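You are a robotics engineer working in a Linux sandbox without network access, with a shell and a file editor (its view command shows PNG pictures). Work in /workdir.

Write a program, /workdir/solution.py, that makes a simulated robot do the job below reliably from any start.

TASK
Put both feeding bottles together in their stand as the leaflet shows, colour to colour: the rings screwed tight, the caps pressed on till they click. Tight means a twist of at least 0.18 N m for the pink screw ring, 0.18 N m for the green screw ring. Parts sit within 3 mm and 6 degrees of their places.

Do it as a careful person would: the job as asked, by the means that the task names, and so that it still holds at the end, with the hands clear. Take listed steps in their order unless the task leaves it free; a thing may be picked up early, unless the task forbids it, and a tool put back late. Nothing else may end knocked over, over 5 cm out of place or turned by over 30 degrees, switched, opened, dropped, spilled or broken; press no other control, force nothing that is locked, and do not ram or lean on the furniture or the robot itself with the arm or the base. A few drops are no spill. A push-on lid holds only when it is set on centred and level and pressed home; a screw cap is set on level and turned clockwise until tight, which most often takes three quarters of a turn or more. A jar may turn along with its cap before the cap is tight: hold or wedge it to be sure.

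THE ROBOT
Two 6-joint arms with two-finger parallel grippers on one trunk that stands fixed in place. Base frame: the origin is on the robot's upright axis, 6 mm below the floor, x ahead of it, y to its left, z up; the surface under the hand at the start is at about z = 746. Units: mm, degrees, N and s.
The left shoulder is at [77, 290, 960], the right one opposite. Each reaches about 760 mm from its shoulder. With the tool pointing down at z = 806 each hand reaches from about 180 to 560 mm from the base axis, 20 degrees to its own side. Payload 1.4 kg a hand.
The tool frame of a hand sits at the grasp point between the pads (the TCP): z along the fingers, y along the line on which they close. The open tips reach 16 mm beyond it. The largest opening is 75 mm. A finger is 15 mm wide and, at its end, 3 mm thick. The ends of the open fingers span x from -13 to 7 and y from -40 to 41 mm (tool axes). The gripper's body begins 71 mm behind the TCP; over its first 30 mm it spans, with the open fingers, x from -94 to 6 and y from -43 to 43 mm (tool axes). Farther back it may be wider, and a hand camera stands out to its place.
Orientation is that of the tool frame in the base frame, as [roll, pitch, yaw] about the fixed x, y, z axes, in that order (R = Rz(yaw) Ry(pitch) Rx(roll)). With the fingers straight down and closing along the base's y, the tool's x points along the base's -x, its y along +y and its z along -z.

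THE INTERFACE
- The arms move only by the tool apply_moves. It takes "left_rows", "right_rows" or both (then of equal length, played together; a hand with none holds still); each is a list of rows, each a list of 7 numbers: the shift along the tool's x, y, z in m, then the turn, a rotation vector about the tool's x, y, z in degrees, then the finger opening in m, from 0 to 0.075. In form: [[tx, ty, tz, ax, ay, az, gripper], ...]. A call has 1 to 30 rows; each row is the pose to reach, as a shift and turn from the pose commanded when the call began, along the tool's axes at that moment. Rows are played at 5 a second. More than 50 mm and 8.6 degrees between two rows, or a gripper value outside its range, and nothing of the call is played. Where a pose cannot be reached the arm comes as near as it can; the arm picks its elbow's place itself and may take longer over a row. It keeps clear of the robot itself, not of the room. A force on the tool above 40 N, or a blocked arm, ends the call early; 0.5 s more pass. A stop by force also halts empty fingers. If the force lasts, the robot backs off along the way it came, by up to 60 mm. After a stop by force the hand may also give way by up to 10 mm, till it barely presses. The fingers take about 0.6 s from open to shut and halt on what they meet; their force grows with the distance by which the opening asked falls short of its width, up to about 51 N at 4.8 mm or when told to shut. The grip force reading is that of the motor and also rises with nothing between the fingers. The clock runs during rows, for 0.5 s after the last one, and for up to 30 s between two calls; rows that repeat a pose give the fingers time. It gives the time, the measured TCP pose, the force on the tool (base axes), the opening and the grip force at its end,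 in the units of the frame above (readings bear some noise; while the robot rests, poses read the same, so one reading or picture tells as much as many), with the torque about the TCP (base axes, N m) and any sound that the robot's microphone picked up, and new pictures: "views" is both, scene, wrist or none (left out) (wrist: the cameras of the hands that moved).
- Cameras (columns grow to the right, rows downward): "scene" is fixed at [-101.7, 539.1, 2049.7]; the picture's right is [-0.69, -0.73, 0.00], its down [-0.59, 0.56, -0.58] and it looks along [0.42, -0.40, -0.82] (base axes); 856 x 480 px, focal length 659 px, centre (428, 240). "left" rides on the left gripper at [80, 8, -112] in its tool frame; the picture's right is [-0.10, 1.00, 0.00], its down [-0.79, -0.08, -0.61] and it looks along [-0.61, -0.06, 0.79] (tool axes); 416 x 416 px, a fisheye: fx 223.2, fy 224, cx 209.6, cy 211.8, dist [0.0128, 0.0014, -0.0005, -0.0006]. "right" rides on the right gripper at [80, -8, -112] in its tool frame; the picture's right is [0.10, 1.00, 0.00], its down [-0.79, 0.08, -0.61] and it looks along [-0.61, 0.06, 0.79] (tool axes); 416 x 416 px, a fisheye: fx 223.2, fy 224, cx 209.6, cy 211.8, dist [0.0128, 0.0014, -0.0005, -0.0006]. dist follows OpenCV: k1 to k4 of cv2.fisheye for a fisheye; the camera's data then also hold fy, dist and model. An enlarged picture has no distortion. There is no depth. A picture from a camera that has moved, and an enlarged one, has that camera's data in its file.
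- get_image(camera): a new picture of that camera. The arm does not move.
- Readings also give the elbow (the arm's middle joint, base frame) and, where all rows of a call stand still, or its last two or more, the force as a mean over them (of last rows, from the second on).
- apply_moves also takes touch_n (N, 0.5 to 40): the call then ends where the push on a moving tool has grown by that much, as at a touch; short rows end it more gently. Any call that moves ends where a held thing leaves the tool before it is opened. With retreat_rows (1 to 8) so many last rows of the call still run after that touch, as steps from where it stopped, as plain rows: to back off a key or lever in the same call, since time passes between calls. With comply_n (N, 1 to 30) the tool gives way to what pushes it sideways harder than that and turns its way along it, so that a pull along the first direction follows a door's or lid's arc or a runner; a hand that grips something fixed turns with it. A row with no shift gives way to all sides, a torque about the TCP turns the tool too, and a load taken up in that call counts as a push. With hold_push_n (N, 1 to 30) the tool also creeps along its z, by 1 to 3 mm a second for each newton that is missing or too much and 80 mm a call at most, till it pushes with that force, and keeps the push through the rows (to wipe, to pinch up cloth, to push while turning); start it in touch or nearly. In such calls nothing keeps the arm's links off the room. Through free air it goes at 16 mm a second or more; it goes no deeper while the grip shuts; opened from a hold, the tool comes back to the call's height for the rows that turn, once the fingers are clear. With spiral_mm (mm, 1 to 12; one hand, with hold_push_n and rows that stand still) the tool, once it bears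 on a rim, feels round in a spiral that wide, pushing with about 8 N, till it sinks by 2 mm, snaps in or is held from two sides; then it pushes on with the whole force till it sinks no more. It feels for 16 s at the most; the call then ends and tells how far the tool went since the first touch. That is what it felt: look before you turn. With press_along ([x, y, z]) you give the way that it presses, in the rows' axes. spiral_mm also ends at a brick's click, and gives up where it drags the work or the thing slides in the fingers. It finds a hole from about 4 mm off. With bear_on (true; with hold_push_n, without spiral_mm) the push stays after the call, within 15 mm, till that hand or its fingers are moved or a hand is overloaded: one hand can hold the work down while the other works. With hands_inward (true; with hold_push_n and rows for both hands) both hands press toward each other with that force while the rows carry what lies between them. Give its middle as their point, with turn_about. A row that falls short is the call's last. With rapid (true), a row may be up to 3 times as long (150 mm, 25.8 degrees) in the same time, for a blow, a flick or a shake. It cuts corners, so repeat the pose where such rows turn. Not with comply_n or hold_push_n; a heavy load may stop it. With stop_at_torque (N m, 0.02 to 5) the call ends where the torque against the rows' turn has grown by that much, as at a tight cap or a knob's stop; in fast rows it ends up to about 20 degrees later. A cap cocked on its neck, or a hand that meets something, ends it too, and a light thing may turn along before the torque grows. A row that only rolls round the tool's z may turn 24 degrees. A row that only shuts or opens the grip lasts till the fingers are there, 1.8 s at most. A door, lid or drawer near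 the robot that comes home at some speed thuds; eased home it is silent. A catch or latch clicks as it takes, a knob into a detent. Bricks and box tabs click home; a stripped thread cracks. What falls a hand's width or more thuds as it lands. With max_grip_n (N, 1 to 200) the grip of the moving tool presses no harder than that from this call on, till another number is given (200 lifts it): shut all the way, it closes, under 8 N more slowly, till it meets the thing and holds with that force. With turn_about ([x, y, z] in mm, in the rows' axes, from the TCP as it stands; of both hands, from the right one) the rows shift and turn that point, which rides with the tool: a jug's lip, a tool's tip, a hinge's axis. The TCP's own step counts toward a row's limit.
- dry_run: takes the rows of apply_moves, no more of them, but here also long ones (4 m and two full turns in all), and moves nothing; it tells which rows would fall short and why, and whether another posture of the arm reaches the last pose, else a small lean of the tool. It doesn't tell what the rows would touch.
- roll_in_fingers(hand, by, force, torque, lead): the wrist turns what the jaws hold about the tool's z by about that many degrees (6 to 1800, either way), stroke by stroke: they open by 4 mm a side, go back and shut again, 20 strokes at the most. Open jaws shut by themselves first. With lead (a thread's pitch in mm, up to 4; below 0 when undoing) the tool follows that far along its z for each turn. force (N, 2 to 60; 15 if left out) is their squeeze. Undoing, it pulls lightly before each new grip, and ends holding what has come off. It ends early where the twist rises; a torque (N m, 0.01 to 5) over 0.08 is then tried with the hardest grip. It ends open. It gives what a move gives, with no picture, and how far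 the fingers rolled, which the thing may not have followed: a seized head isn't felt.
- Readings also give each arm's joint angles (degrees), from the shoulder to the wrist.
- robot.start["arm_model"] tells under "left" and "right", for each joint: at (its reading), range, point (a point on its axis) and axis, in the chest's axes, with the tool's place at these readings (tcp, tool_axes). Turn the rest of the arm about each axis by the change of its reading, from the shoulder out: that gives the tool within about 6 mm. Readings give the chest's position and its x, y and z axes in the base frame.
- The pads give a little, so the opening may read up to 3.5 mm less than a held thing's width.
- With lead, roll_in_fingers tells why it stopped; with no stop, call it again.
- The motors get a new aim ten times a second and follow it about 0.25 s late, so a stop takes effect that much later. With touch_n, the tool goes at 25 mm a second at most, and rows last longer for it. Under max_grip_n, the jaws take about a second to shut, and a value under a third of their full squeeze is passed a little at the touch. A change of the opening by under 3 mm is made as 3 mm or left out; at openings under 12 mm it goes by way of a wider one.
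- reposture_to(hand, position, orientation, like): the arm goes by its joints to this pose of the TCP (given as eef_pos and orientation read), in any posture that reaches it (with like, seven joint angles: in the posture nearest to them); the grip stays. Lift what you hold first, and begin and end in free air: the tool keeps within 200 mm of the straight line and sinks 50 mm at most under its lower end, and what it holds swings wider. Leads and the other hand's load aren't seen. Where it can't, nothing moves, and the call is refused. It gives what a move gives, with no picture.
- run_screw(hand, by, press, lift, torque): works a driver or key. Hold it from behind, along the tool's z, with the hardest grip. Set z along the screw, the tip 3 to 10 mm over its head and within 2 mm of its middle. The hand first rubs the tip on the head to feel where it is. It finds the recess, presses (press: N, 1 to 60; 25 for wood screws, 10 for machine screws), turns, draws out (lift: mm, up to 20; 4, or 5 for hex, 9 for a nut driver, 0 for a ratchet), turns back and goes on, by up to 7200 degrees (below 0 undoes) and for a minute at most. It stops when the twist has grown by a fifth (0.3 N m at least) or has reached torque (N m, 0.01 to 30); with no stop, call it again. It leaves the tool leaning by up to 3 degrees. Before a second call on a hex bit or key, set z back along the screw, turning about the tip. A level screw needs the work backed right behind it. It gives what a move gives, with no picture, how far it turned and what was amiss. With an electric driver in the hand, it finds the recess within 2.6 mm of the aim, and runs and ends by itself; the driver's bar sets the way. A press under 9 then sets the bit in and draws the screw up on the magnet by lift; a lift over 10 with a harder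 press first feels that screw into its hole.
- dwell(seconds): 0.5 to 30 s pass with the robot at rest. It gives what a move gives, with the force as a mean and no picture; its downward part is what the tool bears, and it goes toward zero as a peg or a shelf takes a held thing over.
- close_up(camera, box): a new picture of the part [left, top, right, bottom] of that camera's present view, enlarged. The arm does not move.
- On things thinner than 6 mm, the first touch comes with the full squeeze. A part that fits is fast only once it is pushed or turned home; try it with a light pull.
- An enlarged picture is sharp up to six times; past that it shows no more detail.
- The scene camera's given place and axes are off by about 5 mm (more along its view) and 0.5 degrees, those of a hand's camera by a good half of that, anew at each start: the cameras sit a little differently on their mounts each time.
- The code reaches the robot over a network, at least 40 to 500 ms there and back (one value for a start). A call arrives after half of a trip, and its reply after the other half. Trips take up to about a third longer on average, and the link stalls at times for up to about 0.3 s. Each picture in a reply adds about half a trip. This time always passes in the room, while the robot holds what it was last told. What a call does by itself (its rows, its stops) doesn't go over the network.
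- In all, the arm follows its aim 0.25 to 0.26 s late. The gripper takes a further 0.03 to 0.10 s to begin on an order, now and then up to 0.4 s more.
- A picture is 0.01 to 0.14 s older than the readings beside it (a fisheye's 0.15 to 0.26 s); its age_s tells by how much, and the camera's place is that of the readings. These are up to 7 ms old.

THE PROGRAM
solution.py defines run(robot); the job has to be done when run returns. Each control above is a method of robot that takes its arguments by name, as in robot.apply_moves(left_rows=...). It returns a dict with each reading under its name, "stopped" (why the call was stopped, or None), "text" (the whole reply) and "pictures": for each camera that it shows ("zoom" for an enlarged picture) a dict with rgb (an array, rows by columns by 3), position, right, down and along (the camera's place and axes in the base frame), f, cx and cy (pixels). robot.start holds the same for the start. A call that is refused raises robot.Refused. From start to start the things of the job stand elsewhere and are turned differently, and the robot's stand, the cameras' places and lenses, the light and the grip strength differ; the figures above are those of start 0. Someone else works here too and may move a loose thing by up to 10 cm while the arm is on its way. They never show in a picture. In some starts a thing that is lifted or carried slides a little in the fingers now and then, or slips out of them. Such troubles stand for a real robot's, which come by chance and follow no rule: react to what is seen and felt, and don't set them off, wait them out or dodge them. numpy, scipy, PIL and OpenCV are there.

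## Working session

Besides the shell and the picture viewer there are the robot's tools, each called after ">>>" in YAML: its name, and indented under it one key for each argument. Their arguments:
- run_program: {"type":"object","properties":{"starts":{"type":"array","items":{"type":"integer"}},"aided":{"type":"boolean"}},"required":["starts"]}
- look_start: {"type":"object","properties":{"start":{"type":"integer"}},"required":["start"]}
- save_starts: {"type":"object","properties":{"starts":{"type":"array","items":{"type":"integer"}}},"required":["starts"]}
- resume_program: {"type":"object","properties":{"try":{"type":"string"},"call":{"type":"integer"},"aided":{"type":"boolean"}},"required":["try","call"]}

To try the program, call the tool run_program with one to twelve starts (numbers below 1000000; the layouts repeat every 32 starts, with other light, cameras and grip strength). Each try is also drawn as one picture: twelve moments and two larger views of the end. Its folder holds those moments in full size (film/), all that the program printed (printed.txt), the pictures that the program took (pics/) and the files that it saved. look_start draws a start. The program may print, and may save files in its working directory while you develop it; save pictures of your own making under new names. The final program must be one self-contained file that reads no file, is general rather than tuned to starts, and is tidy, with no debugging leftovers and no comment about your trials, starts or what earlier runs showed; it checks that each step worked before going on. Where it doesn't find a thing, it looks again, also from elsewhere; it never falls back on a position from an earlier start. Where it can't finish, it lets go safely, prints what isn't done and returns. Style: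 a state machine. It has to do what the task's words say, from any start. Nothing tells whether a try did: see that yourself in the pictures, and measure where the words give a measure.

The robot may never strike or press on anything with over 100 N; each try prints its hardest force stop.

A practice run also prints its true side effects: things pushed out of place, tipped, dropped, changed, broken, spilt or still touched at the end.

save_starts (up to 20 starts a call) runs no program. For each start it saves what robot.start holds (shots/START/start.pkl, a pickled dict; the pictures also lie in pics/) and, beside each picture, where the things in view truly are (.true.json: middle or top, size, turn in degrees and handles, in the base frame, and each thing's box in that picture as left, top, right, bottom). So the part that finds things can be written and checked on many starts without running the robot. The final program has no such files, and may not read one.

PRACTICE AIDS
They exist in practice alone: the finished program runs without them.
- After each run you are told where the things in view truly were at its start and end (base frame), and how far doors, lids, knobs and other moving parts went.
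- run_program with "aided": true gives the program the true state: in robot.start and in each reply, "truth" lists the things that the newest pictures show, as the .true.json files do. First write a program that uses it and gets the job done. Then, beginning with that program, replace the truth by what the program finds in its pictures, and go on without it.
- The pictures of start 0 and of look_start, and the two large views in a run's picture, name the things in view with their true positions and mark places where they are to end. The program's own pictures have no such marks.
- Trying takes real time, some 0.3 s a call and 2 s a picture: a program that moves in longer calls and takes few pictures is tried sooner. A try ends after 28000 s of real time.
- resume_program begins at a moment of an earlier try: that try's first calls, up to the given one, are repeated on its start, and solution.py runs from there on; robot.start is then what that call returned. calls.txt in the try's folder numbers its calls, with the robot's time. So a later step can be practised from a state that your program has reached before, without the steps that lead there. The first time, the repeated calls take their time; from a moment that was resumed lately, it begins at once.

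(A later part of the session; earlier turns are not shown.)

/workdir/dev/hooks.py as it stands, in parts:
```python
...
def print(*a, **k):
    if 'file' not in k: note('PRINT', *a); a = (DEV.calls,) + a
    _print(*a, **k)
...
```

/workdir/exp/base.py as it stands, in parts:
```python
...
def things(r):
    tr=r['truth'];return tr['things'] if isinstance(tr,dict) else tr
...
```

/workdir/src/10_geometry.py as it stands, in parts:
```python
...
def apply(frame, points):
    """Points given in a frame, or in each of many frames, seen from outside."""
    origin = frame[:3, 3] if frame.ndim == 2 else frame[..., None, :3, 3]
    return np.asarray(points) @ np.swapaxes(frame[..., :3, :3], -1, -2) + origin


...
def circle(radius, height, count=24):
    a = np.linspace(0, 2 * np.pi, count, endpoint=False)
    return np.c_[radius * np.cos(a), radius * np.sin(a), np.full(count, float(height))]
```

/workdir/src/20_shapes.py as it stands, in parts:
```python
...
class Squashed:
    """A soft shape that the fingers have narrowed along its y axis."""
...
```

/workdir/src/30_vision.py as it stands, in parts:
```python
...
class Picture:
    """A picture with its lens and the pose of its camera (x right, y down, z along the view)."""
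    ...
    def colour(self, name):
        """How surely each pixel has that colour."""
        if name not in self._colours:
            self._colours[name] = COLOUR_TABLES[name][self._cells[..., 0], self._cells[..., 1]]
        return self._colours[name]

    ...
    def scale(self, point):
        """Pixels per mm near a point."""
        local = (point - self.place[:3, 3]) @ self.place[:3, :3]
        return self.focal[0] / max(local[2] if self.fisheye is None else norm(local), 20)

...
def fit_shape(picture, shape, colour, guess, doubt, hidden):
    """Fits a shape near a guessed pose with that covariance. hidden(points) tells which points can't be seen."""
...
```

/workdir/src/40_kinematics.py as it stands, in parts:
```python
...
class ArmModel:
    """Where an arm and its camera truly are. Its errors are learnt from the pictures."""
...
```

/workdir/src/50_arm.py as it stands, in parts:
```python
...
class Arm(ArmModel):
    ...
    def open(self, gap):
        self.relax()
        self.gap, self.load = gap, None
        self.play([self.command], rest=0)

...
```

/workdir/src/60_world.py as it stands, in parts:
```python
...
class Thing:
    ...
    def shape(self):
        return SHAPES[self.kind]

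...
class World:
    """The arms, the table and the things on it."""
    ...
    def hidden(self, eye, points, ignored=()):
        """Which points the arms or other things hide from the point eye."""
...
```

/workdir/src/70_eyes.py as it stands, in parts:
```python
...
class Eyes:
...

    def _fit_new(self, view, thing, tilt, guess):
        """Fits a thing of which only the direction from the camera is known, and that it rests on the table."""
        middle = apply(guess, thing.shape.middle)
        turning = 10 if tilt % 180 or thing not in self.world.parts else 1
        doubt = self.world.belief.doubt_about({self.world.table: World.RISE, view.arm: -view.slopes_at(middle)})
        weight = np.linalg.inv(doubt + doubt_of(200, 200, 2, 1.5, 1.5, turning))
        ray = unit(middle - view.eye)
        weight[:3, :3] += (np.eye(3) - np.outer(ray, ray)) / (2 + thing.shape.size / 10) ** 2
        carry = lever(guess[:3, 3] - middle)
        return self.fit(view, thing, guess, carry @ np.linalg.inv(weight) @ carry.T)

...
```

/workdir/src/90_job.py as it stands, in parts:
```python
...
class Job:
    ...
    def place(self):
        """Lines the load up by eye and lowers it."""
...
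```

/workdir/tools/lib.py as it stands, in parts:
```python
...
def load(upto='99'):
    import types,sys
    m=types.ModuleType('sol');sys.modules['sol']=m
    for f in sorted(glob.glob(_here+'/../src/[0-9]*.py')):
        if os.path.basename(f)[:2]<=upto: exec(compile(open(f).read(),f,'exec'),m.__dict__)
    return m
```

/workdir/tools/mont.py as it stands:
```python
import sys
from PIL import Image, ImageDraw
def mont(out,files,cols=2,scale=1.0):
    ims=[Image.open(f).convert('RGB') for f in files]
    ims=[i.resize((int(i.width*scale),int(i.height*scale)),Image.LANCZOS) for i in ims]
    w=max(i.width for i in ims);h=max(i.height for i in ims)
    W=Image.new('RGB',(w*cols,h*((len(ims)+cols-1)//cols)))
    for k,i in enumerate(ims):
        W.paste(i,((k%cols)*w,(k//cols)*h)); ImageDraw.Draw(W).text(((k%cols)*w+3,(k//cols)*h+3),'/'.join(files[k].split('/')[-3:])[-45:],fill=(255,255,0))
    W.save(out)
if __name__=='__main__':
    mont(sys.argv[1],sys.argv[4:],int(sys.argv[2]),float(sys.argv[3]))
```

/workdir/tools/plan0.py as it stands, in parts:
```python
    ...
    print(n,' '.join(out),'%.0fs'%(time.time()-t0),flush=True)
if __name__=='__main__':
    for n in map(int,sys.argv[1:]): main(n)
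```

```bash
cd /workdir && cat src/80*.py
```

```text
# ---------------------------------------------------------------- planning

RISE = 60
SPIN_STEP = 10
SPINS = spin(Z, np.arange(0, 360, SPIN_STEP))


def grips_at(height, angles):
    """Tool poses in a part's frame: the pads on its axis at that height, the fingers at these angles to the axis."""
    return shift(height * Z) @ spin(Y, 180 - np.asarray(angles)) @ shift(-PAD)


FOOT_GRIP = grips_at(16, 90) @ shift(19 * Z)


def runs_of(good):
    """For each spin, how far the tool can go on clockwise through good ones."""
    later = np.stack([np.roll(good, count, axis=-1) for count in range(len(SPINS))])
    return SPIN_STEP * (np.cumprod(later, axis=0).sum(axis=0) - 1)


def for_strokes(costs):
    """The costs of spins as the beginnings of screwing strokes."""
    runs = runs_of(costs < costs.min(axis=-1, keepdims=True) + 5)
    return np.where(runs > 0, 0.8 * costs.min(axis=-1, keepdims=True) + 0.2 * costs + 600 / np.maximum(runs, 1), np.inf)


@dataclass
class Move:
    """An arm takes a thing with a grip (the tool's pose in the thing's frame), for its support or for a rest on the table."""
    cost: float
    arm: Arm
    thing: Thing
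    grip: np.ndarray
    support: Thing = None
    rest: np.ndarray = None


class Planner:
    """Chooses grips, places and ways that the arms can reach with room to spare."""
    LIMIT_MARGINS = np.array([3, 3, 4, 4, 4, 4])
    LIMIT_SCALES = np.array([8, 8, 12, 8, 8, 8])
    LEAST_GAP, TRAVEL_GAP = 3, 28
    REGRIP_COST = 5

    def __init__(self, world):
        self.world = world
        self.random = np.random.default_rng(0)
        self.spots = np.zeros((0, 3))
        self.daring = 0

    def note_table(self):
        """The table surely reaches between the things that stand on it."""
        seen = [thing.pose[:2, 3] for thing in self.world.things if thing.state == LOOSE and thing is not self.world.leaflet]
        if len(seen) > 2 and not len(self.spots):
            sides = ConvexHull(seen).equations
            grid = np.mgrid[150:800:20, -700:700:20, 1:2].reshape(3, -1).T
            self.spots = grid[(grid @ sides.T).max(axis=1) < 0] * [1, 1, 0]

    def strain(self, arm, tools, opening, away, ignored=(), laden=False, least=LEAST_GAP):
        """The cost of coming straight to each tool pose from that far away; infinite where it can't be done."""
        costs = np.full(tools.shape[:-2], np.inf)
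        usable = tools[..., 2, 2] < 0.3
        tools, away = tools[usable], np.broadcast_to(away, usable.shape + (3,))[usable]
        angles = arm.angles_for(shift(np.array([0, 0.25, 0.6, 1])[:, None, None] * away) @ tools)
        leeway = arm.leeway(angles).min(axis=0) - self.LIMIT_MARGINS
        reached = leeway.min(axis=1) > 0
        usable[usable] = reached
        if reached.any():
            gaps = self.world.gaps(arm, angles[:, reached].reshape(-1, 6), opening, ignored, laden)
            gaps = gaps.reshape(len(angles), reached.sum(), -1).min(axis=0) - least
            tilts = np.degrees(np.arccos(np.minimum(-tools[reached, 2, 2], 1)))
            total = 4 * np.exp(-leeway[reached] / self.LIMIT_SCALES).sum(axis=1) + 8 * np.exp(-gaps / 4).sum(axis=1) + ((tilts - 15) / 35) ** 2
            costs[usable] = np.where(gaps.min(axis=1) > 0, total, np.inf)
        return costs

    def _options(self, thing, frame, grips, away, ignored):
        """For each arm, grip and spin about its axis, the cost of handling a thing at a pose."""
        tools = frame @ SPINS @ grips[:, None]
        uneven = tools[..., 2, 1] ** 2 / (0.01 if abs(frame[2, 2]) < 0.5 else 0.1)
        costs = np.full((len(self.world.arms), *uneven.shape), np.inf)
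        for cost, arm in zip(costs, self.world.arms):
            cost[uneven < 15] = self.strain(arm, tools[uneven < 15], thing.part.opening, away, [*ignored, *self.world.arms])
        return costs + uneven

    def _grips(self, thing):
        """The ways to hold a thing in which nothing but the pads touches it, and their costs."""
        grips, costs = [], []
        for rank, height in enumerate(thing.part.holds):
            tools = grips_at(height, np.arange(-175, 180, 10) if thing.pose[2, 2] < 0.9 else np.arange(-40, 75, 5))
            balls = hand_balls(1, 2 * thing.shape.radius_at(height))
            gaps = np.min([member.shape.distance(apply(inverse(member.pose) @ thing.pose @ tools, balls[:, :3])) - balls[:, 3]
                           for member in thing.family], axis=0)
            free = (gaps > np.where(np.arange(len(balls)) < 2 * len(FINGER_BALLS), -2.5, 4)).all(axis=1)
            end_on = norm(apply(tools, CAMERA_BALLS[:1, :3])[:, 0, :2], axis=1) < 55
            grips, costs = [*grips, *tools[free]], [*costs, *(3 * rank + 2 * end_on[free])]
        return np.array(grips), np.array(costs)

    def rests(self, thing):
        """Some free poses on the table for a thing."""
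        tilts = [0] if thing.pose[2, 2] > 0.9 and 0 in thing.shape.rests else [tilt for tilt in thing.shape.rests if tilt < 180]
        if not len(self.spots):
            return np.zeros((0, 4, 4))
        spots = self.random.choice(self.spots, 1500) + self.world.table.height * Z
        poses = np.array([resting(thing.shape, tilt, 0) for tilt in tilts])
        frames = shift(spots) @ spin(Z, self.random.uniform(0, 360, len(spots))) @ self.random.choice(poses, len(spots))
        skins = apply(frames, thing.shape.skin)
        room = np.min([shape.distance(apply(inverse(frame), skins)).min(axis=1) for shape, frame in self.world.solids(thing.family)], axis=0)
        return frames[room > 26][:40 if tilts == [0] else 150]

    def _takes(self, thing, grips):
        """For each arm and grip, the best tool pose in the thing's frame for taking it where it is, and its cost.

        Where that is hard, more spins are tried, and a thin stem is taken askew: the fingers turn it as they shut.
        """
        pads = shift(apply(grips, PAD[None])[:, 0])
        thin = np.array([thing.shape.radius_at(height) < 8 for height in pads[:, 2, 3]])
        best = np.full((len(self.world.arms), len(grips)), np.inf)
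        takes, phase, skews = np.broadcast_to(grips, best.shape + (4, 4)), 0, np.zeros(len(grips))
        for _ in range(30):
            varied = spin(Z, phase) @ pads @ spin(X, skews) @ np.linalg.inv(pads) @ grips
            costs = self._options(thing, thing.pose, varied, self.way_up(thing), self.world.foreseen) + (skews[:, None] / 25) ** 2
            takes = np.where((costs.min(axis=2) < best)[..., None, None], SPINS[costs.argmin(axis=2)] @ varied, takes)
            best = np.minimum(best, costs.min(axis=2))
            if best.min() < 6:
                break
            phase, skews = self.random.uniform(0, SPIN_STEP), thin * self.random.uniform(-55, 55)
        return takes, best + self.daring * self.random.random(best.shape)

    def transfer(self, thing, support, direct=True):
        """The first move on the cheapest way of a thing to its support, which may lead by rests on the table."""
        grips, grip_costs = self._grips(thing)
        takes, start = self._takes(thing, grips)
        end = self._options(thing, thing.seat_on(support), grips, max(RISE, thing.part.hover) * Z, thing.family)
        end = (for_strokes(end) if thing.kind == "ring" else end).min(axis=2) + grip_costs
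        onward, rests = end[None], []
        if not direct or (start + end).min() > start.min() + end.min() + self.REGRIP_COST:
            rests = self.rests(thing)
            stops = np.reshape([self._options(thing, rest, grips, RISE * Z, thing.family).min(axis=2) for rest in rests], (-1, *end.shape))
            for _ in range(3):
                values = (stops + onward.min(axis=0)).min(axis=(1, 2), keepdims=True) + self.REGRIP_COST
                onward = np.concatenate([end[None], stops + grip_costs + values])
        totals = start + onward
        totals[0] += 0 if direct else np.inf
        stop, arm, grip = np.unravel_index(np.argmin(totals), totals.shape)
        return Move(totals.min(), self.world.arms[arm], thing, takes[arm, grip], *((None, rests[stop - 1]) if stop else (support, None)))

    def rescue(self):
        """A move that brings a part out from where the bottles in their stand would shut it off, if there is one."""
        world = self.world
        bottles = [Thing(bottle.kind, bottle.colour, bottle.seat_on(world.stand)) for bottle in world.bottles]
        world.foreseen = bottles + [Thing("teat", "amber", raised(bottle.pose, PARTS["teat"].seat)) for bottle in bottles]
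        moves = []
        for thing in world.parts[len(bottles):]:
            if thing.state == LOOSE and not moves:
                grips = self._grips(thing)[0]
                now, later = (self._options(thing, thing.pose, grips, self.way_up(thing), ignored).min()
                              for ignored in (world.foreseen, world.bottles))
                if later > now + self.REGRIP_COST:
                    moves = [move for move in [self.transfer(thing, bottles[thing.colour == "green"], direct=False)] if move.cost < np.inf]
        world.foreseen = []
        return moves

    def regrip(self, rider, to_screw):
        """The move that takes hold of a part on its bottle."""
        grips, grip_costs = self._grips(rider)
        costs = self._options(rider, rider.pose, grips, self.way_up(rider), ())
        costs = (for_strokes(costs) if to_screw else costs) + (grip_costs + self.daring * self.random.random(costs.shape[:2]))[..., None]
        arm, grip, turned = np.unravel_index(np.argmin(costs), costs.shape)
        return Move(costs.min(), self.world.arms[arm], rider, SPINS[turned] @ grips[grip], rider.carrier)

    def placing(self, arm, frames, final):
        """Which of some poses is best for the load of an arm, and the best spin about its axis there."""
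        thing = arm.load
        rise = max(RISE, thing.part.hover) if final else RISE
        costs = np.reshape([self._options(thing, frame, inverse(arm.hold)[None], rise * Z, thing.family)[self.world.arms.index(arm)]
                            for frame in frames], (-1, len(SPINS)))
        if np.isinf(costs).all():
            raise Trouble(f"the {thing} cannot be put down as it is held")
        choice, turned = np.unravel_index(np.argmin(np.minimum(for_strokes(costs), costs + 99) if final and thing.kind == "ring" else costs), costs.shape)
        return frames[choice], SPINS[turned]

    def stroke(self, arm, frame, step):
        """Sets of joint angles that turn the tool clockwise about the axis of a frame, as far as it goes well."""
        def turned(angles):
            return frame @ spin(Z, -angles) @ inverse(frame) @ arm.tool

        costs = self.strain(arm, turned(np.arange(10, 250, 5)), arm.opening, 0, [*arm.load.family, *self.world.arms])
        reach = 5 + 5 * np.cumprod(costs < costs.min() + 7).sum()
        return arm.angles_for(turned(np.arange(0, reach + 1, step)))

    def meeting(self, arm):
        """A pose for the bottle that an arm holds by its ring, and a grip on its foot for the other arm."""
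        holder, count, level = self.world.other(arm), 200, self.world.table.height
        ignored = [*arm.load.family, *self.world.arms]
        frames = (shift(self.random.uniform((300, -220, level + 50), (580, 220, level + 220), (count, 3)))
                  @ spin(X, self.random.uniform(-35, 35, count)) @ spin(Y, self.random.uniform(-25, 25, count)))[:, None] @ SPINS
        tools, clamps = frames @ inverse(arm.hold), frames @ FOOT_GRIP
        turning = self.strain(arm, tools, arm.opening, 0, ignored, laden=True, least=self.TRAVEL_GAP)
        holding = self.strain(holder, clamps, WIDE_OPEN, -RISE * clamps[..., :3, 2], ignored, least=self.TRAVEL_GAP)
        starts = for_strokes(turning)
        totals = starts.min(axis=1) + holding.min(axis=1) + (frames[:, 0, 2, 3] - level) / 150
        for i in np.argsort(totals)[:np.isfinite(totals).sum()]:
            start, side = np.argmin(starts[i]), np.argmin(holding[i])
            centres, radii = arm.balls(arm.angles_for(tools[i, np.isfinite(turning[i])]), arm.opening)
            others, sizes = holder.balls(holder.angles_for(clamps[i, side]), WIDE_OPEN)
            if (norm(centres[:, :, None] - others, axis=3) - sizes - radii[:, None]).min() > 8:
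                return frames[i, start], inverse(frames[i, start]) @ clamps[i, side]
        raise Trouble("there is no room for the hands to meet")

    def lookout(self, arm, mount, point):
        """Joint angles, different each time, at which the camera of an arm looks toward a point."""
        angles = self.random.uniform((-80, -15, -45, -80, -40, -100), (80, 60, 30, -12, 40, 100), (400, 6))
        angles = angles[self.world.gaps(arm, angles, WIDE_OPEN).min(axis=1) > self.TRAVEL_GAP]
        tools = arm.base @ tool_frame(angles)
        cameras = tools @ mount
        sights = point - cameras[:, :3, 3]
        scores = (unit(sights) * cameras[:, :3, 2]).sum(axis=1) - abs(norm(sights, axis=1) - 300) / 1000
        return angles[np.argmax(scores - 9 * (tools[:, 2, 3] < self.world.table.height + 190))]

    def way_up(self, thing):
        """The straight lift that frees a thing; close to the robot's shelf it slants away from that."""
        height = max(RISE, thing.part.hover) if thing.middle[2] > self.world.table.height + 66 else RISE
        return np.array([np.clip(215 - thing.middle[0], 0, 60), 0, height])

    def route(self, arm, goal):
        """Sets of joint angles by way of which an arm gets to a goal with room to spare."""
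        ends = np.array([arm.angles, goal])

        def room(angles):
            return self.world.gaps(arm, angles, max(arm.opening, arm.gap), laden=bool(arm.load)).min(axis=1)

        def roomy(angles):
            wanted = (at_ends - 3 + 0.12 * cdist(angles * arm.SWEEP, ends * arm.SWEEP)).min(axis=1)
            return room(angles) > np.minimum(wanted, self.TRAVEL_GAP)

        at_ends = room(ends)
        shares = np.clip(self.random.uniform(-0.5, 1.5, (300, 1)), 0, 1)
        nodes = ends[0] + shares * (ends[1] - ends[0]) + self.random.normal(size=(300, 6)) * self.random.uniform(1, 6, (300, 1)) ** 2
        nodes = np.vstack([ends, nodes[roomy(nodes) & (arm.leeway(nodes) > self.LIMIT_MARGINS).all(axis=1)]])
        lengths, clear = cdist(nodes * arm.SWEEP, nodes * arm.SWEEP) + 40, set()
        for _ in range(600):
            before, path = dijkstra(lengths, indices=0, return_predecessors=True)[1], [1]
            while path[0] > 0:
                path.insert(0, before[path[0]])
            if path[0] < 0:
                break
            for leg in sorted(set(itertools.pairwise(path)) - clear):
                if roomy(np.linspace(nodes[leg[0]], nodes[leg[1]], int(lengths[leg] / 14))).all():
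                    clear.add(leg)
                else:
                    lengths[leg] = np.inf
            if clear.issuperset(itertools.pairwise(path)):
                return nodes[path[1:]]
        raise Trouble(f"there is no free way for the {arm.name} arm")
```

```bash
cd /workdir && cat src/90*.py
```

```text
# ---------------------------------------------------------------- the job, as a state machine

class State(Enum):
    SURVEY = auto()
    CHOOSE = auto()
    SEARCH = auto()
    PICK = auto()
    LIFT = auto()
    CARRY = auto()
    PLACE = auto()
    SCREW = auto()
    CLAMP = auto()
    TIGHTEN = auto()
    PRESS = auto()
    RELEASE = auto()
    CHECK = auto()
    RECOVER = auto()
    FINISH = auto()
    DONE = auto()


class Job:
    """Each state has a method of its name, which does a step, checks it and returns the next state."""
    # Tool poses from a shoulder: bearing to its own side, distance, height, tilt outward, lean and roll.
    PARKED = (45, 270, 50, 10, 0, 0)
    LOOKOUTS = ((-20, 330, 100, 32, 0, 0), (-45, 270, 50, 8, 0, 0), (-50, 400, 60, 25, 10, -55), (15, 330, 60, 25, -10, 50))
    MOST_STATES, MOST_SETBACKS, MOST_SEARCHES, MOST_TRIES_A_HOLD = 1500, 12, 12, 3
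    TIGHT = 0.3           # N m, with a margin over what is asked
    SCREW_PUSH = 10       # N; it also keeps the bottle from turning in its hole
    THREAD_TURN = 640     # degrees after which a ring should be down
    PRESS_PUSHES = (6, 12, 17, 21, 25, 29, 33)

    def __init__(self, robot):
        self.body = Body(robot)
        self.world = World(self.body.arms)
        self.eyes = Eyes(self.body, self.world)
        self.planner = Planner(self.world)
        self.move = self.spin = self.released = self.failed = None
        self.fewest_open = len(self.world.open_steps())
        self.setbacks = self.searches = self.tries = 0

    def run(self, state=State.SURVEY):
        for count in itertools.count():
            if state is State.DONE:
                return
            if count > self.MOST_STATES or self.setbacks > self.MOST_SETBACKS:
                state = State.FINISH
            state = self.step(state)

    def step(self, state):
        try:
            return getattr(self, state.name.lower())()
        except Trouble as trouble:
            print(f"{state.name.lower()}: {trouble}")
            self.setbacks += 1
            self.tries += 1
            if state is not State.RECOVER:
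                self.failed = state
            return State.RECOVER

    @staticmethod
    def posture(arm, bearing, distance, height, tilt, lean, roll):
        return joint_angles(spin(Z, bearing * arm.side) @ shift((distance, 0, height)) @ spin(Y, 180 - tilt)
                            @ spin(X, lean * arm.side) @ spin(Z, roll * arm.side))

    def go(self, arm, angles):
        if norm(angles - arm.angles) > 4:
            arm.travel(self.planner.route(arm, angles))

    def park(self, arm):
        self.go(arm, self.posture(arm, *self.PARKED))

    def goal(self):
        """Where the load is to come to rest."""
        move = self.move
        return (move.arm.load.seat_on(move.support) if move.support else move.rest) @ self.spin

    def tool_over_goal(self, height):
        return raised(self.goal(), height) @ inverse(self.move.arm.hold)

    def check_load(self, view):
        if not view.arm.holds() or not self.eyes.find_in_hand(view):
            raise Trouble(f"the {view.arm.load} is not in the hand as it should be")

    def is_down(self, ring):
        return ring.turned >= self.THREAD_TURN and ring.proud < 2.5

    # ------------------------------------------------------------ the states

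    def survey(self):
        """Looks over the table from high up with both cameras."""
        for arm in self.body.arms:
            arm.travel([self.posture(arm, *self.PARKED)])
        for arm in self.body.arms:
            for lookout in self.LOOKOUTS:
                arm.travel([self.posture(arm, *lookout)])
                self.eyes.review(arm)
            arm.travel([self.posture(arm, *self.PARKED)])
        return State.CHOOSE

    def choose(self):
        """Plans the next move for the first step of the leaflet that is not done."""
        world, planner = self.world, self.planner
        world.note_seated()
        steps = world.open_steps()
        if len(steps) < self.fewest_open:
            self.fewest_open, self.setbacks = len(steps), 0
        if not steps:
            return State.FINISH
        if any(thing.state == LOST for thing in [world.stand, *world.parts]):
            return State.SEARCH if self.searches < self.MOST_SEARCHES else State.FINISH
        planner.note_table()
        planner.daring, self.searches = self.setbacks, 0
        kind = steps[0][0]
        begun = [rider for bottle in world.bottles for rider in bottle.riders if rider.kind == kind and (kind, bottle) in steps]
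        moves = [planner.regrip(rider, kind == "ring" and not self.is_down(rider)) for rider in begun]
        if len(steps) == len(world.parts):
            moves = planner.rescue()
        moves = moves or [planner.transfer(thing, support) for thing in world.parts for support in world.places_for(thing)
                          if thing.kind == kind and thing.state == LOOSE and not thing.sits_on(support)]
        self.move = min(moves, key=lambda move: move.cost)
        if self.move.cost == np.inf:
            raise Trouble(f"no way was found to handle a {kind}")
        return State.PICK

    def search(self):
        """Looks for a lost thing from a new place: first near where it was, then anywhere."""
        world, random = self.world, self.planner.random
        thing = next(thing for thing in [world.stand, *world.parts] if thing.state == LOST)
        spot = random.uniform((250, -500), (700, 500))
        if thing.pose is not None and self.searches < self.MOST_SEARCHES / 2:
            spot = thing.middle[:2] + random.normal(0, 40 * self.searches, 2)
        self.searches += 1
        arm = min(world.arms, key=lambda arm: norm(spot - arm.shoulder[:2, 3]) + random.uniform(0, 200))
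        self.park(world.other(arm))
        self.go(arm, self.planner.lookout(arm, self.eyes.lenses[arm].mount, np.r_[spot, world.table.height]))
        self.eyes.review(arm)
        return State.CHOOSE

    def pick(self):
        """Goes over a thing, sees that it is still there, and takes hold of it."""
        arm, thing, grip = self.move.arm, self.move.thing, self.move.grip
        planned, arm.gap, self.tries = thing.pose @ grip, thing.part.opening, 0
        self.park(self.world.other(arm))
        self.go(arm, arm.angles_for(shift(self.planner.way_up(thing)) @ planned))
        self.world.stir(thing.carrier or thing)
        self.eyes.review(arm)
        if LOST in (thing.state, (thing.carrier or thing).state) or not alike(planned, thing.pose @ grip, 12, 8):
            return State.CHOOSE
        arm.way_out = shift(self.planner.way_up(thing)) @ thing.pose @ grip
        arm.settle(arm.way_out, tolerance=4)
        arm.line(raised(thing.pose @ grip, 2))
        if not self.eyes.confirm(self.eyes.look_at(arm, thing), thing):
            thing.become(LOST)
            raise Trouble(f"the {thing} is not between the fingers")
        arm.settle(thing.pose @ grip, point=PAD)
        arm.shut(thing.part.squeeze)
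        width = 2 * thing.shape.radius_at(apply(grip, PAD)[2])
        if not min(thing.part.squashes) * width - 7 < arm.opening < width + 5:
            raise Trouble(f"the fingers shut to {arm.opening} mm on the {thing}")
        if thing.state == SEATED and not self.is_down(thing):
            arm.take(thing)
            return State.SCREW if thing.kind == "ring" else State.PRESS
        if thing.state == SEATED:
            self.move.support = self.world.stand
        arm.take(thing.carrier or thing)
        return State.LIFT

    def lift(self):
        arm = self.move.arm
        arm.way_out = shift(self.planner.way_up(arm.load)) @ arm.tool
        arm.back_out()
        if not arm.holds():
            raise Trouble(f"the {arm.load} did not come along")
        return State.CARRY if arm.load is self.move.thing else State.CLAMP

    def carry(self):
        """Takes the load over its place, and looks at both."""
        move, arm = self.move, self.move.arm
        if self.tries >= self.MOST_TRIES_A_HOLD or (move.support and move.support not in self.world.places_for(arm.load)):
            move.support, places = None, self.planner.rests(arm.load)
        else:
            places = [arm.load.seat_on(move.support) if move.support else move.rest]
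        move.rest, self.spin = self.planner.placing(arm, places, bool(move.support))
        hover = arm.load.part.hover if move.support else RISE
        planned = self.tool_over_goal(hover)
        self.go(arm, arm.angles_for(planned))
        if move.support:
            self.world.stir(move.support)
        self.check_load(self.eyes.review(arm))
        if (move.support and move.support.state == LOST) or not alike(planned, self.tool_over_goal(hover), 15, 10):
            raise Trouble(f"the {arm.load} or its place has shifted")
        return State.PLACE

    def place(self):
        """Lines the load up by eye and lowers it."""
        arm, support, part = self.move.arm, self.move.support, self.move.arm.load.part
        arm.way_out = self.tool_over_goal(part.hover if support else RISE)
        arm.settle(arm.way_out, tolerance=3, point=arm.hold[:3, 3])
        if not support:
            arm.line(self.tool_over_goal(6))
            arm.settle(self.tool_over_goal(0), tolerance=1.5)
            return State.RELEASE
        point = PAD if part.hover > 100 else arm.hold[:3, 3]
        arm.line(self.tool_over_goal(part.entry + 2))
        for _ in range(3):
            view, before = self.eyes.look_at(arm, arm.load, support), arm.tool
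            self.eyes.confirm(view, support)
            self.check_load(view)
            arm.settle(self.tool_over_goal(part.entry), tolerance=0.8, point=point)
            if alike(before, arm.tool, 5, 4):
                break
        arm.line(self.tool_over_goal(part.release - 2 * part.bears), pace=5)
        if not part.bears:
            arm.settle(self.tool_over_goal(part.release), tolerance=1.3, point=point, tries=3)
        if (arm.load.pose - self.goal())[2, 3] > part.release + 4:
            raise Trouble(f"the {arm.load} does not go down into its place")
        return {"ring": State.SCREW, "cap": State.PRESS}.get(arm.load.kind, State.RELEASE)

    def screw(self):
        """Turns a ring by one stroke while pushing its bottle into the stand."""
        arm, ring = self.move.arm, self.move.thing
        step, before = 4, arm.tool
        path = self.planner.stroke(arm, pose(self.move.support.pose[:3, :3], ring.pose[:3, 3]), step)
        arm.follow([path[0], path[0], *path], push=self.SCREW_PUSH * (1.6 if ring.turned > self.THREAD_TURN else 1), rest=2)
        ring.turned += -heading((arm.tool @ inverse(before))[:3, 0]) % 360
        return State.RELEASE

    def clamp(self):
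        """Holds the bottle out by its ring, and takes its foot with the other hand."""
        arm, bottle = self.move.arm, self.move.arm.load
        holder = self.world.other(arm)
        frame, grip = self.planner.meeting(arm)
        self.go(arm, arm.angles_for(frame @ inverse(arm.hold)))
        self.check_load(self.eyes.look_at(arm, bottle))
        holder.gap = WIDE_OPEN
        self.go(holder, holder.angles_for(bottle.pose @ grip @ shift(-RISE * Z)))
        holder.way_out = holder.tool
        view = self.eyes.look_at(holder, bottle)
        fit = self.eyes.fit(view, bottle, bottle.pose, doubt_of(4, 4, 4, 2, 2, 2))
        target = (fit.pose if fit.good else bottle.pose) @ grip
        holder.settle(target @ shift(-RISE * Z), tolerance=3)
        holder.line(target)
        holder.settle(target, tolerance=1.5)
        holder.shut(40)
        if not 44 < holder.opening < 56:
            raise Trouble(f"the foot of the {bottle} is not in the hand")
        return State.TIGHTEN

    def tighten(self):
        """Turns the ring in small steps till the hand on the bottle feels the twist."""
        arm, ring, bottle = self.move.arm, self.move.thing, self.move.arm.load
        holder, frame = self.world.other(arm), bottle.pose
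        holder.relax()

        def twist():
            force, torque = holder.wrench[:3], holder.wrench[3:]
            return -frame[:3, 2] @ (torque + np.cross(holder.tool[:3, 3] - frame[:3, 3], force) / 1000)

        idle = twist()
        for angles in self.planner.stroke(arm, frame, 3)[1:]:
            arm.follow([angles], rest=0)
            if twist() - max(idle, 0) > self.TIGHT:
                ring.fast = True
                break
        else:
            ring.turned = self.THREAD_TURN - 200
        arm.relax()
        holder.open(WIDE_OPEN)
        holder.back_out()
        self.park(holder)
        return State.CARRY

    def press(self):
        """Pushes a cap harder and harder till it clicks."""
        arm, cap = self.move.arm, self.move.thing
        arm.shut(40)
        self.body.sounds.clear()
        height = arm.tool[2, 3]
        for push in self.PRESS_PUSHES:
            arm.follow([arm.angles], push)
            cap.fast = any("snap" in sound or "click" in sound for sound in self.body.sounds)
            if cap.fast:
                return State.RELEASE
            if height - arm.tool[2, 3] > 8 + 0.8 * push:
                break
        raise Trouble(f"the {cap} did not click")

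    def release(self):
        arm, self.released = self.move.arm, self.move.arm.load
        self.released.become(LOST)
        arm.open(self.move.thing.part.opening)
        arm.way_out = raised(arm.tool, RISE)
        arm.back_out()
        return State.CHECK

    def check(self):
        """Looks how the thing that was let go has come to rest."""
        arm, support, thing = self.move.arm, self.move.support, self.released
        if support:
            self.world.stir(support)
            self.world.put(thing, thing.pose, doubt_of(3, 3, 3, 3, 3, 3))
            view = self.eyes.look_at(arm, thing, support)
            self.eyes.confirm(view, support)
            if not self.eyes.find_at(view, thing, thing.seat_on(support)):
                thing.become(LOST)
            if thing.state == LOST or not thing.sits_on(support):
                raise Trouble(f"the {thing} does not sit in its place")
        else:
            self.eyes.review(arm)
        return State.CHOOSE

    def recover(self):
        """Frees the hands after trouble. What is still held and free to be carried is put in its place anew."""
        carrying = self.failed in (State.LIFT, State.CARRY, State.PLACE, State.CLAMP, State.TIGHTEN)
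        for arm in sorted(self.body.arms, key=lambda arm: bool(arm.load)):
            arm.get_in_step()
            if arm.load and not (carrying and arm.holds()):
                return State.RELEASE
            if not arm.load and not arm.gap:
                arm.open(WIDE_OPEN)
            arm.back_out()
            if self.world.other(arm).load:
                self.park(arm)
        return State.CARRY if any(arm.load for arm in self.body.arms) else State.CHOOSE

    def finish(self):
        """Lets go of what is still held, takes the hands away and tells what is left undone."""
        for arm in sorted(self.body.arms, key=lambda arm: bool(arm.load)):
            with suppress(Trouble):
                arm.get_in_step()
                if arm.load:
                    self.move.support = None
                    self.move.rest, self.spin = self.planner.placing(arm, self.planner.rests(arm.load), False)
                    self.go(arm, arm.angles_for(self.tool_over_goal(RISE)))
                    self.place()
            with suppress(Trouble):
                arm.open(WIDE_OPEN)
                arm.back_out()
                self.park(arm)
        undone = [f"the {kind} step of the {bottle}" for kind, bottle in self.world.open_steps()]
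        print("Not done: " + ", ".join(undone) if undone else "Both bottles are put together in their stand.")
        return State.DONE


def run(robot):
    Job(robot).run()
```

```bash
cd /workdir && ls runs | tail -8; ls runs/026*/; cat tools/lib.py tools/lg.sh tools/sh.sh tools/ed.py; bash tools/lg.sh 026 95 175 | cut -c1-220 | head -80
```

```text
019_start15
020_start15
021_start15
022_start15
023_start7
024_start7
025_start30
026_start30
calls.txt
cases.pkl
film
film.png
log.txt
pics
printed.txt
solution.py
st
v
import glob,os
_here=os.path.dirname(os.path.abspath(__file__))
def load(upto='99'):
    import types,sys
    m=types.ModuleType('sol');sys.modules['sol']=m
    for f in sorted(glob.glob(_here+'/../src/[0-9]*.py')):
        if os.path.basename(f)[:2]<=upto: exec(compile(open(f).read(),f,'exec'),m.__dict__)
    return m
# lg.sh run from to [exclude]
grep -v "cand\|FOUND\|leaflet" /workdir/runs/$1*/log.txt | awk -v a=$2 -v b=$3 '$1>=a && $1<=b' | grep -v "${4:-zzzz}" | sed -E 's/ +/ /g; s/\[ /[/g' | cut -c1-200
# sh.sh run scale n n n...
r=$(ls -d /workdir/runs/$1*); s=$2; shift; shift; rm -f /workdir/view/a.png; cd $r/v; python3 /workdir/tools/mont.py /workdir/view/a.png 3 $s $(for n in "$@"; do printf "%04d.jpg " $n; done)
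def sub(path, old, new):
    path=full(path); s=open(path).read(); assert s.count(old)==1, (path, s.count(old), old[:60]); open(path,'w').write(s.replace(old,new))
def between(path, a, b, new):
    path=full(path); s=open(path).read(); i=s.index(a); j=s.index(b,i+1) if b else len(s); open(path,'w').write(s[:i]+new+s[j:])
def full(p):
    import glob
    return glob.glob('/workdir/src/%d_*.py'%p)[0] if isinstance(p,int) else p
97 CHOOSE
97 PICK left blue tube to green bottle cost 5 alpha -65 h 101 [8. 25. 39. -73. -14. -55.] 
99 settle [-1.6 -1.9 -2.3 -0.1 0.5 0.6] -> [-1.6 -1.9 -2.3 -0.1 0.5 0.6] 0
100 line [-4.5 -1.4 -3.9 -0.2 1.1 0.2] F [1.9 -1.3 3.4]
101 saw l blue tube 0.82 1.00 s1 [386.9 302.9 751.1] err [-1.1 0.9 1.1] tilt 82/82
102 settle [-4.7 -1.8 -2.3 -0.3 1.1 0.2] -> [0.4 0.3 -0.3 0. -0.3 -0.4] 1
103 shut 35.1
103 LIFT
104 line [-0.5 0.3 -0.8 0. -0.2 0.1] F [-0.5 0.6 -5.2]
104 CARRY
107 miss green bottle 0.60 0.94
108 saw l green bottle 0.90 0.92 s0 [300.6 177.6 809.6] err [-1.4 0.6 0.6] tilt 0/0
108 in hand True blue tube 0.84 0.80 0 [0.9 -0.1 1.1 0.3 0.3 0.5] err [-0.7 0.1 2.5] tilt 1/1
108 PLACE
109 settle [0.2 -2.7 -2.2 0.1 -0.6 -0.6] -> [-0.5 -0.3 0.8 0.3 -0.3 0.1] 1
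110 line [-2.8 -0.2 -1.1 -0.1 1.2 -0. ] F [0.8 -0.7 3.7]
111 saw l green bottle 0.83 0.85 s1 [300.7 177.5 809.8] err [-1.3 0.5 0.8] tilt 0/0
111 in hand True blue tube 0.79 0.51 0 [-0.6 -0.1 0. -0.2 -0.3 -0.4] err [-1.5 1. 1.8] tilt 2/1
113 settle [-2.7 0.2 0. 0.2 1.7 -0. ] -> [0.3 0.4 -0.4 -0. -0.2 0.1] 2
114 line [-3. -0.8 -0. -0.2 0.5 0.1] F [-0.4 1.4 5. ]
115 settle [-3. -0.8 -0. -0.2 0.5 0.1] -> [-0.7 -0.6 0.6 -0.1 0.3 0.5] 1
115 RELEASE
117 line [0.1 0.2 -0.2 0.1 -0.7 0.1] F [-0.1 1.3 -4.7]
117 CHECK
118 saw l green bottle 0.87 1.00 s0 [300.3 178.3 809.7] err [-1.7 1.3 0.7] tilt 0/0
118 saw l blue tube 1.00 0.75 s0 [299.4 179. 832. ] err [-1.6 2. 2. ] tilt 1/0
118 find_at True blue tube ['1.00 0.75', '1.00 0.75'] [-0.8 -0.2 1.3 1. 0.2 -0.1]
118 CHOOSE
118 PICK left amber teat to pink bottle cost 2 alpha 20 h 13 [-13. 55. -13. -61. 1. 3.] 
120 settle [-2.9 -0.8 1.3 -0.4 0.5 0.3] -> [-2.9 -0.8 1.3 -0.4 0.5 0.3] 0
121 line [-1. -0.1 -0. -0. 0.5 0.1] F [1. -0.4 4. ]
122 saw l amber teat 0.90 1.00 s3 [537.8 187.6 758.8] err [-1.2 0.6 0.8] tilt 0/0
126 settle [-0.4 -0.8 2.2 -0.1 0.5 0.1] -> [0.2 -0.1 0.1 0.2 0. -0.1] 4
127 shut 20.7
127 LIFT
128 line [-1.8 0. -8.5 0.2 0.8 -0. ] F [-1. -0.3 -3.6]
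128 CARRY
130 in hand True amber teat 0.96 0.72 1 [0.3 -0.5 1.2 0.4 1. -0.2] err [-0.4 -0.1 -0.5] tilt 1/0
130 PLACE
130 settle [-0. -0.6 -3. 0.4 1.2 0.1] -> [-0. -0.6 -3. 0.4 1.2 0.1] 0
131 line [-2.2 -0.1 -1.9 0.2 0.7 -0. ] F [6.9 -5. 1.3]
132 saw l pink bottle 0.81 1.00 s2 [358.7 90.9 809.6] err [-1.3 -0.1 0.6] tilt 0/0
132 in hand True amber teat 0.88 0.71 1 [-0.3 0.5 0.8 0.6 3. 1.6] err [-0.2 -1.3 -1.1] tilt 3/1
139 settle [-0.5 0.5 -0.4 2. 3.1 -1.6] -> [0.4 -0.1 -0.4 0.9 1.5 -0.5] 7
140 line [0.2 0. 2.3 -0.2 -0.2 -0.3] F [6. -2.8 2.2]
142 settle [0.2 0. 2.3 -0.2 -0.2 -0.3] -> [-0.1 -0.4 -0.3 -0.1 0.2 -0. ] 2
142 RELEASE
145 line [0.6 -0.8 -3.5 0. 0.1 -0. ] F [0.4 0.5 -3.9]
145 CHECK
146 saw l pink bottle 0.76 1.00 s0 [358.7 90.1 809.6] err [-1.3 -0.9 0.6] tilt 0/0
146 saw l amber teat 0.96 1.00 s0 [357.9 90.6 899.8] err [-2.1 -0.4 1.8] tilt 1/0
146 find_at True amber teat ['0.96 1.00', '0.96 1.00'] [-0.5 0.2 1.1 -0.1 -0.2 0. ]
146 CHOOSE
146 PICK right amber teat to green bottle cost 3 alpha 30 h 13 [9. 23. 46. -75. -29. -78.] 
150 settle [-4.8 -0.4 -2.5 0.5 0.9 -0.4] -> [2. 1.3 2.2 0.5 -0.6 -0.1] 1
151 line [-2.2 0.6 -0.8 0.3 0.3 -0. ] F [0.3 0.3 4.1]
152 miss amber teat 0.54 1.00
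152 LOST amber teat
152 PRINT pick: the amber teat is not between the fingers
152 RECOVER
153 line [1. 0.9 0. 0.3 -0.1 0.2] F [0.8 0.6 -5.2]
153 CHOOSE
153 SEARCH
157 saw r amber teat 1.00 1.00 s3 [353.8 -305.4 758.6] err [-1.2 -0.4 0.6] tilt 0/0
157 CHOOSE
157 PICK right amber teat to green bottle cost 3 alpha 30 h 13 [9. 23. 46. -75. -29. -78.] 
161 settle [-4.7 1.9 -2. -0.6 0.9 0.5] -> [-0.4 0.9 -0.3 -0.4 -0.3 -0. ] 1
162 line [-7.1 -1.3 -1.4 -0.7 1.4 0. ] F [-0.7 2.4 5.1]
163 miss amber teat 0.59 1.00
163 LOST amber teat
163 PRINT pick: the amber teat is not between the fingers
163 RECOVER
164 line [-1.2 -0.3 -0.2 -0.5 0.4 0.2] F [-0.9 0.8 -4.4]
164 CHOOSE
164 SEARCH
167 saw r amber teat 1.00 1.00 s2 [353.8 -305.7 758.7] err [-1.2 -0.7 0.7] tilt 0/0
167 CHOOSE
167 PICK right amber teat to green bottle cost 4 alpha 35 h 13 [12. 24. 47. -76. -34. -81.] 
170 settle [-4.3 -0.7 -2.6 0.5 0.9 -0.3] -> [0.5 0.2 0.1 0.6 -0.5 -0.1] 1
171 line [-6. -0.9 -1.6 0.1 1.3 -0. ] F [0. 0.3 6.9]
```

```bash
cd /workdir && cat > tools/replay.py <<'E'
import sys,os,glob,pickle,numpy as np,cv2
sys.path.insert(0,'/workdir/tools'); import lib
np.set_printoptions(suppress=True,precision=2,linewidth=200)
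S=lib.load()
def cases(run):
    d=glob.glob(f'/workdir/runs/{run}*')[0]; f=open(d+'/cases.pkl','rb'); out=[]
    while True:
        try: c=pickle.load(f)
        except Exception: break
        c['dir']=d; c['run']=run; out.append(c)
    return out
W=S.World([S.ArmModel(n) for n in S.SIDES]); _pic={}
def setup(c):
    for t,(p,s) in zip(W.things,c['things']): t.pose,t.state=p,s
    for a,(b,an,o) in zip(W.arms,c['arms']): a.base,a.angles,a.opening=b,an,o
    key=(c['dir'],c['n'])
    if key not in _pic:
        _pic.clear(); shot=dict(c['shot'],rgb=cv2.imread(f"{c['dir']}/v/{c['n']:04d}.png")); _pic[key]=S.Picture(shot,c['place'],c['tint'])
    _pic[key].place=c['place']
    return _pic[key],W.things[c['i']]
def refit(c,guess=None):
    p,t=setup(c); shape=S.Squashed(t.shape,c['share']) if c['share'] else t.shape
    S.TRACES.clear()
    return S.fit_shape(p,shape,t.colour,c['guess'] if guess is None else guess,c['doubt'],lambda pts:W.hidden(p.place[:3,3],pts,[t]))
def draw(c,k=2,mask=False):
    f=refit(c); p,t=setup(c)
    im=np.uint8(p.rgb[...,::-1]) if not mask else np.uint8(np.dstack([p.colour('table'),p.colour(t.colour),p.colour('wood')])*200)
    im=cv2.resize(im,None,fx=k,fy=k)
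    if S.TRACES:
        _,px,ok=S.TRACES[0]
        for u,a in zip(px,ok): cv2.circle(im,tuple(np.int32(((u+.5)*k-.5)*16)),14,(0,255,255) if a==1 else (255,255,0) if a else (0,0,255),-1,16,4)
    cv2.putText(im,f"{c['run']}/{c['n']} {t} {f.support:.2f} {f.seen:.2f}",(4,20),0,.55,(255,255,0),2)
    return im
def name(c): return W.things[c['i']].kind
if __name__=='__main__':
    import collections
    st=collections.defaultdict(list)
    for run in sys.argv[1:]:
        for c in cases(run):
            if 'dist' in c['shot'] or c['why'][0]=='_fit_new': continue
            f=refit(c); st[name(c),c['why'][0]].append(f"{run}/{c['n']}:{c['fit'][1]:.2f}>{f.support:.2f}")
    for k,v in sorted(st.items()): print(k,*v)
E
export OMP_NUM_THREADS=1 OPENBLAS_NUM_THREADS=1; python3 tools/replay.py 025 026
python3 - <<'E'
import sys; sys.path.insert(0,'tools'); from replay import *
cs=[c for c in cases('026') if c['n']==152]
cv2.imwrite('view/a.png',np.hstack([draw(cs[0]),draw(cs[0],mask=True)]))
E
```

```text
Traceback (most recent call last):
  File "/workdir/tools/replay.py", line 39, in <module>
    for c in cases(run):
             ~~~~~^^^^^
  File "/workdir/tools/replay.py", line 6, in cases
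    d=glob.glob(f'/workdir/runs/{run}*')[0]; f=open(d+'/cases.pkl','rb'); out=[]
                                               ~~~~^^^^^^^^^^^^^^^^^^^^^
FileNotFoundError: [Errno 2] No such file or directory: '/workdir/runs/025_start30/cases.pkl'
```

View /workdir/view/a.png

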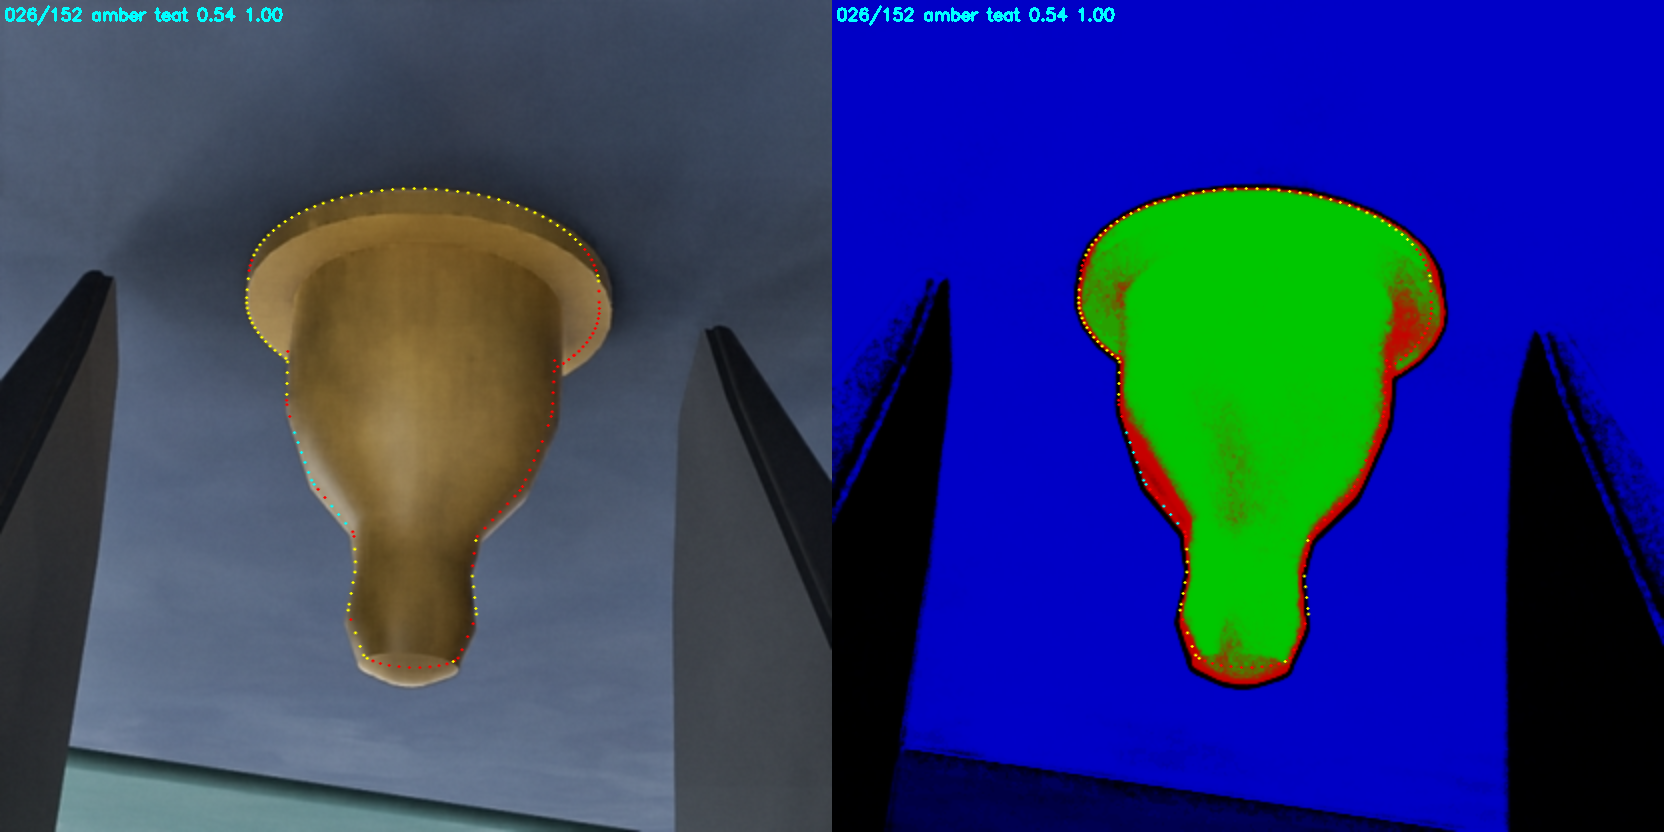

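```bash
cd /workdir && export OMP_NUM_THREADS=1 OPENBLAS_NUM_THREADS=1; python3 - <<'E'
import sys; sys.path.insert(0,'tools'); from replay import *
import replay
for c in cases('026'):
    if 'dist' in c['shot'] or c['why'][0]=='_fit_new' or c['n']>190: continue
    if c['share'] not in (None,1,0.78): continue
    p,t=setup(c); sc=p.scale(S.apply(c['guess'],t.shape.middle)); out=[]
    for want in (sc,4,3,2.2):
        k=min(1,want/sc); n=int(416*k); k=n/416
        shot=dict(c['shot'],rgb=cv2.resize(np.uint8(p.rgb),(n,n),interpolation=cv2.INTER_AREA)); 
        for key in ('f','cx','cy','fy'):
            if key in shot: shot[key]=shot[key]*k
        q=S.Picture(shot,c['place'],c['tint']); shape=S.Squashed(t.shape,c['share']) if c['share'] else t.shape
        f=S.fit_shape(q,shape,t.colour,c['guess'],c['doubt'],lambda pts:W.hidden(q.place[:3,3],pts,[t]))
        out.append(f"{f.support:.2f} {(S.apply(f.pose,t.shape.middle)-S.apply(c['guess'],t.shape.middle)).round(1)}")
    print(c['n'],t,c['why'][0],f'{sc:.1f}',*out)
E
```

```text
101 blue tube measure 4.1 0.82 [0.  1.1 0.7] 0.84 [0.  1.1 0.7] 0.84 [0.  1.1 0.7] 0.82 [0.  1.1 0.7]
108 green bottle measure 4.0 0.90 [-0.6  0.1 -0.1] 0.90 [-0.6  0.1 -0.2] 0.88 [-0.6  0.1 -0.2] 0.87 [-0.6  0.1 -0.2]
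111 green bottle measure 2.7 0.83 [ 0.2 -0.3  0.5] 0.83 [ 0.2 -0.3  0.5] 0.83 [ 0.2 -0.3  0.5] 0.85 [ 0.2 -0.3  0.4]
111 blue tube find_in_hand 3.3 0.79 [-0.2  0.5 -0.5] 0.79 [-0.2  0.5 -0.5] 0.80 [-0.1  0.7 -0.5] 0.82 [-0.2  0.5 -0.6]
118 green bottle measure 3.3 0.87 [-0.5  0.7 -0.5] 0.87 [-0.5  0.7 -0.5] 0.86 [-0.5  0.7 -0.5] 0.84 [-0.5  0.7 -0.5]
118 blue tube find_at 3.6 1.00 [-0.9  0.6  1.3] 1.00 [-0.9  0.6  1.3] 1.00 [-1.   0.5  1.2] 0.96 [-0.9  0.3  1. ]
118 blue tube find_at 3.6 1.00 [-1.   0.7  1.4] 1.00 [-1.   0.7  1.4] 1.00 [-1.   0.7  1.3] 0.96 [-0.9  0.4  1.1]
122 amber teat measure 5.2 0.90 [-1.1  1.1  0.1] 0.89 [-1.1  1.1  0.1] 0.90 [-1.1  1.1  0.1] 0.98 [-1.  1.  0.]
132 pink bottle measure 2.0 0.81 [-0.9 -0.6  0.6] 0.81 [-0.9 -0.6  0.6] 0.81 [-0.9 -0.6  0.6] 0.81 [-0.9 -0.6  0.6]
132 amber teat find_in_hand 2.8 0.88 [ 1.  -0.1 -0.7] 0.88 [ 1.  -0.1 -0.7] 0.88 [ 1.  -0.1 -0.7] 0.94 [ 0.8  0.1 -0.5]
146 pink bottle measure 2.4 0.76 [-0.1 -0.8  0.5] 0.76 [-0.1 -0.8  0.5] 0.76 [-0.1 -0.8  0.5] 0.76 [-0.1 -0.8  0.5]
146 amber teat find_at 2.9 0.96 [-0.5  0.2  1.1] 0.96 [-0.5  0.2  1.1] 0.96 [-0.5  0.2  1.1] 0.97 [-0.5  0.2  1.1]
146 amber teat find_at 2.9 0.96 [-0.5  0.2  1.2] 0.96 [-0.5  0.2  1.2] 0.96 [-0.5  0.2  1.2] 0.97 [-0.5  0.2  1.2]
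152 amber teat measure 5.2 0.54 [ 0.4 -0.6 -0. ] 0.68 [-0.4  1.5  1.5] 0.75 [-0.6  2.1  1.9] 0.80 [-0.6  2.1  2. ]
163 amber teat measure 5.2 0.59 [ 0.6 -0.1 -0.1] 0.61 [0.  1.4 1.1] 0.78 [-0.3  2.3  1.7] 0.79 [-0.3  2.2  1.6]
172 amber teat measure 5.2 0.53 [ 1.2 -1.3 -0.8] 0.62 [ 0.9 -0.5 -0.4] 0.71 [0.3 1.  0.6] 0.74 [-0.1  1.8  1.1]
181 amber teat measure 5.2 0.52 [ 0.6 -0.2  0.3] 0.64 [-0.1  1.3  1.1] 0.70 [-0.2  1.6  1.2] 0.73 [-0.1  1.5  1.2]
189 amber teat measure 5.2 0.56 [ 0.6 -0.3  0.3] 0.68 [-0.1  1.6  1.7] 0.78 [-0.3  2.   2. ] 0.82 [-0.2  1.9  1.9]
```

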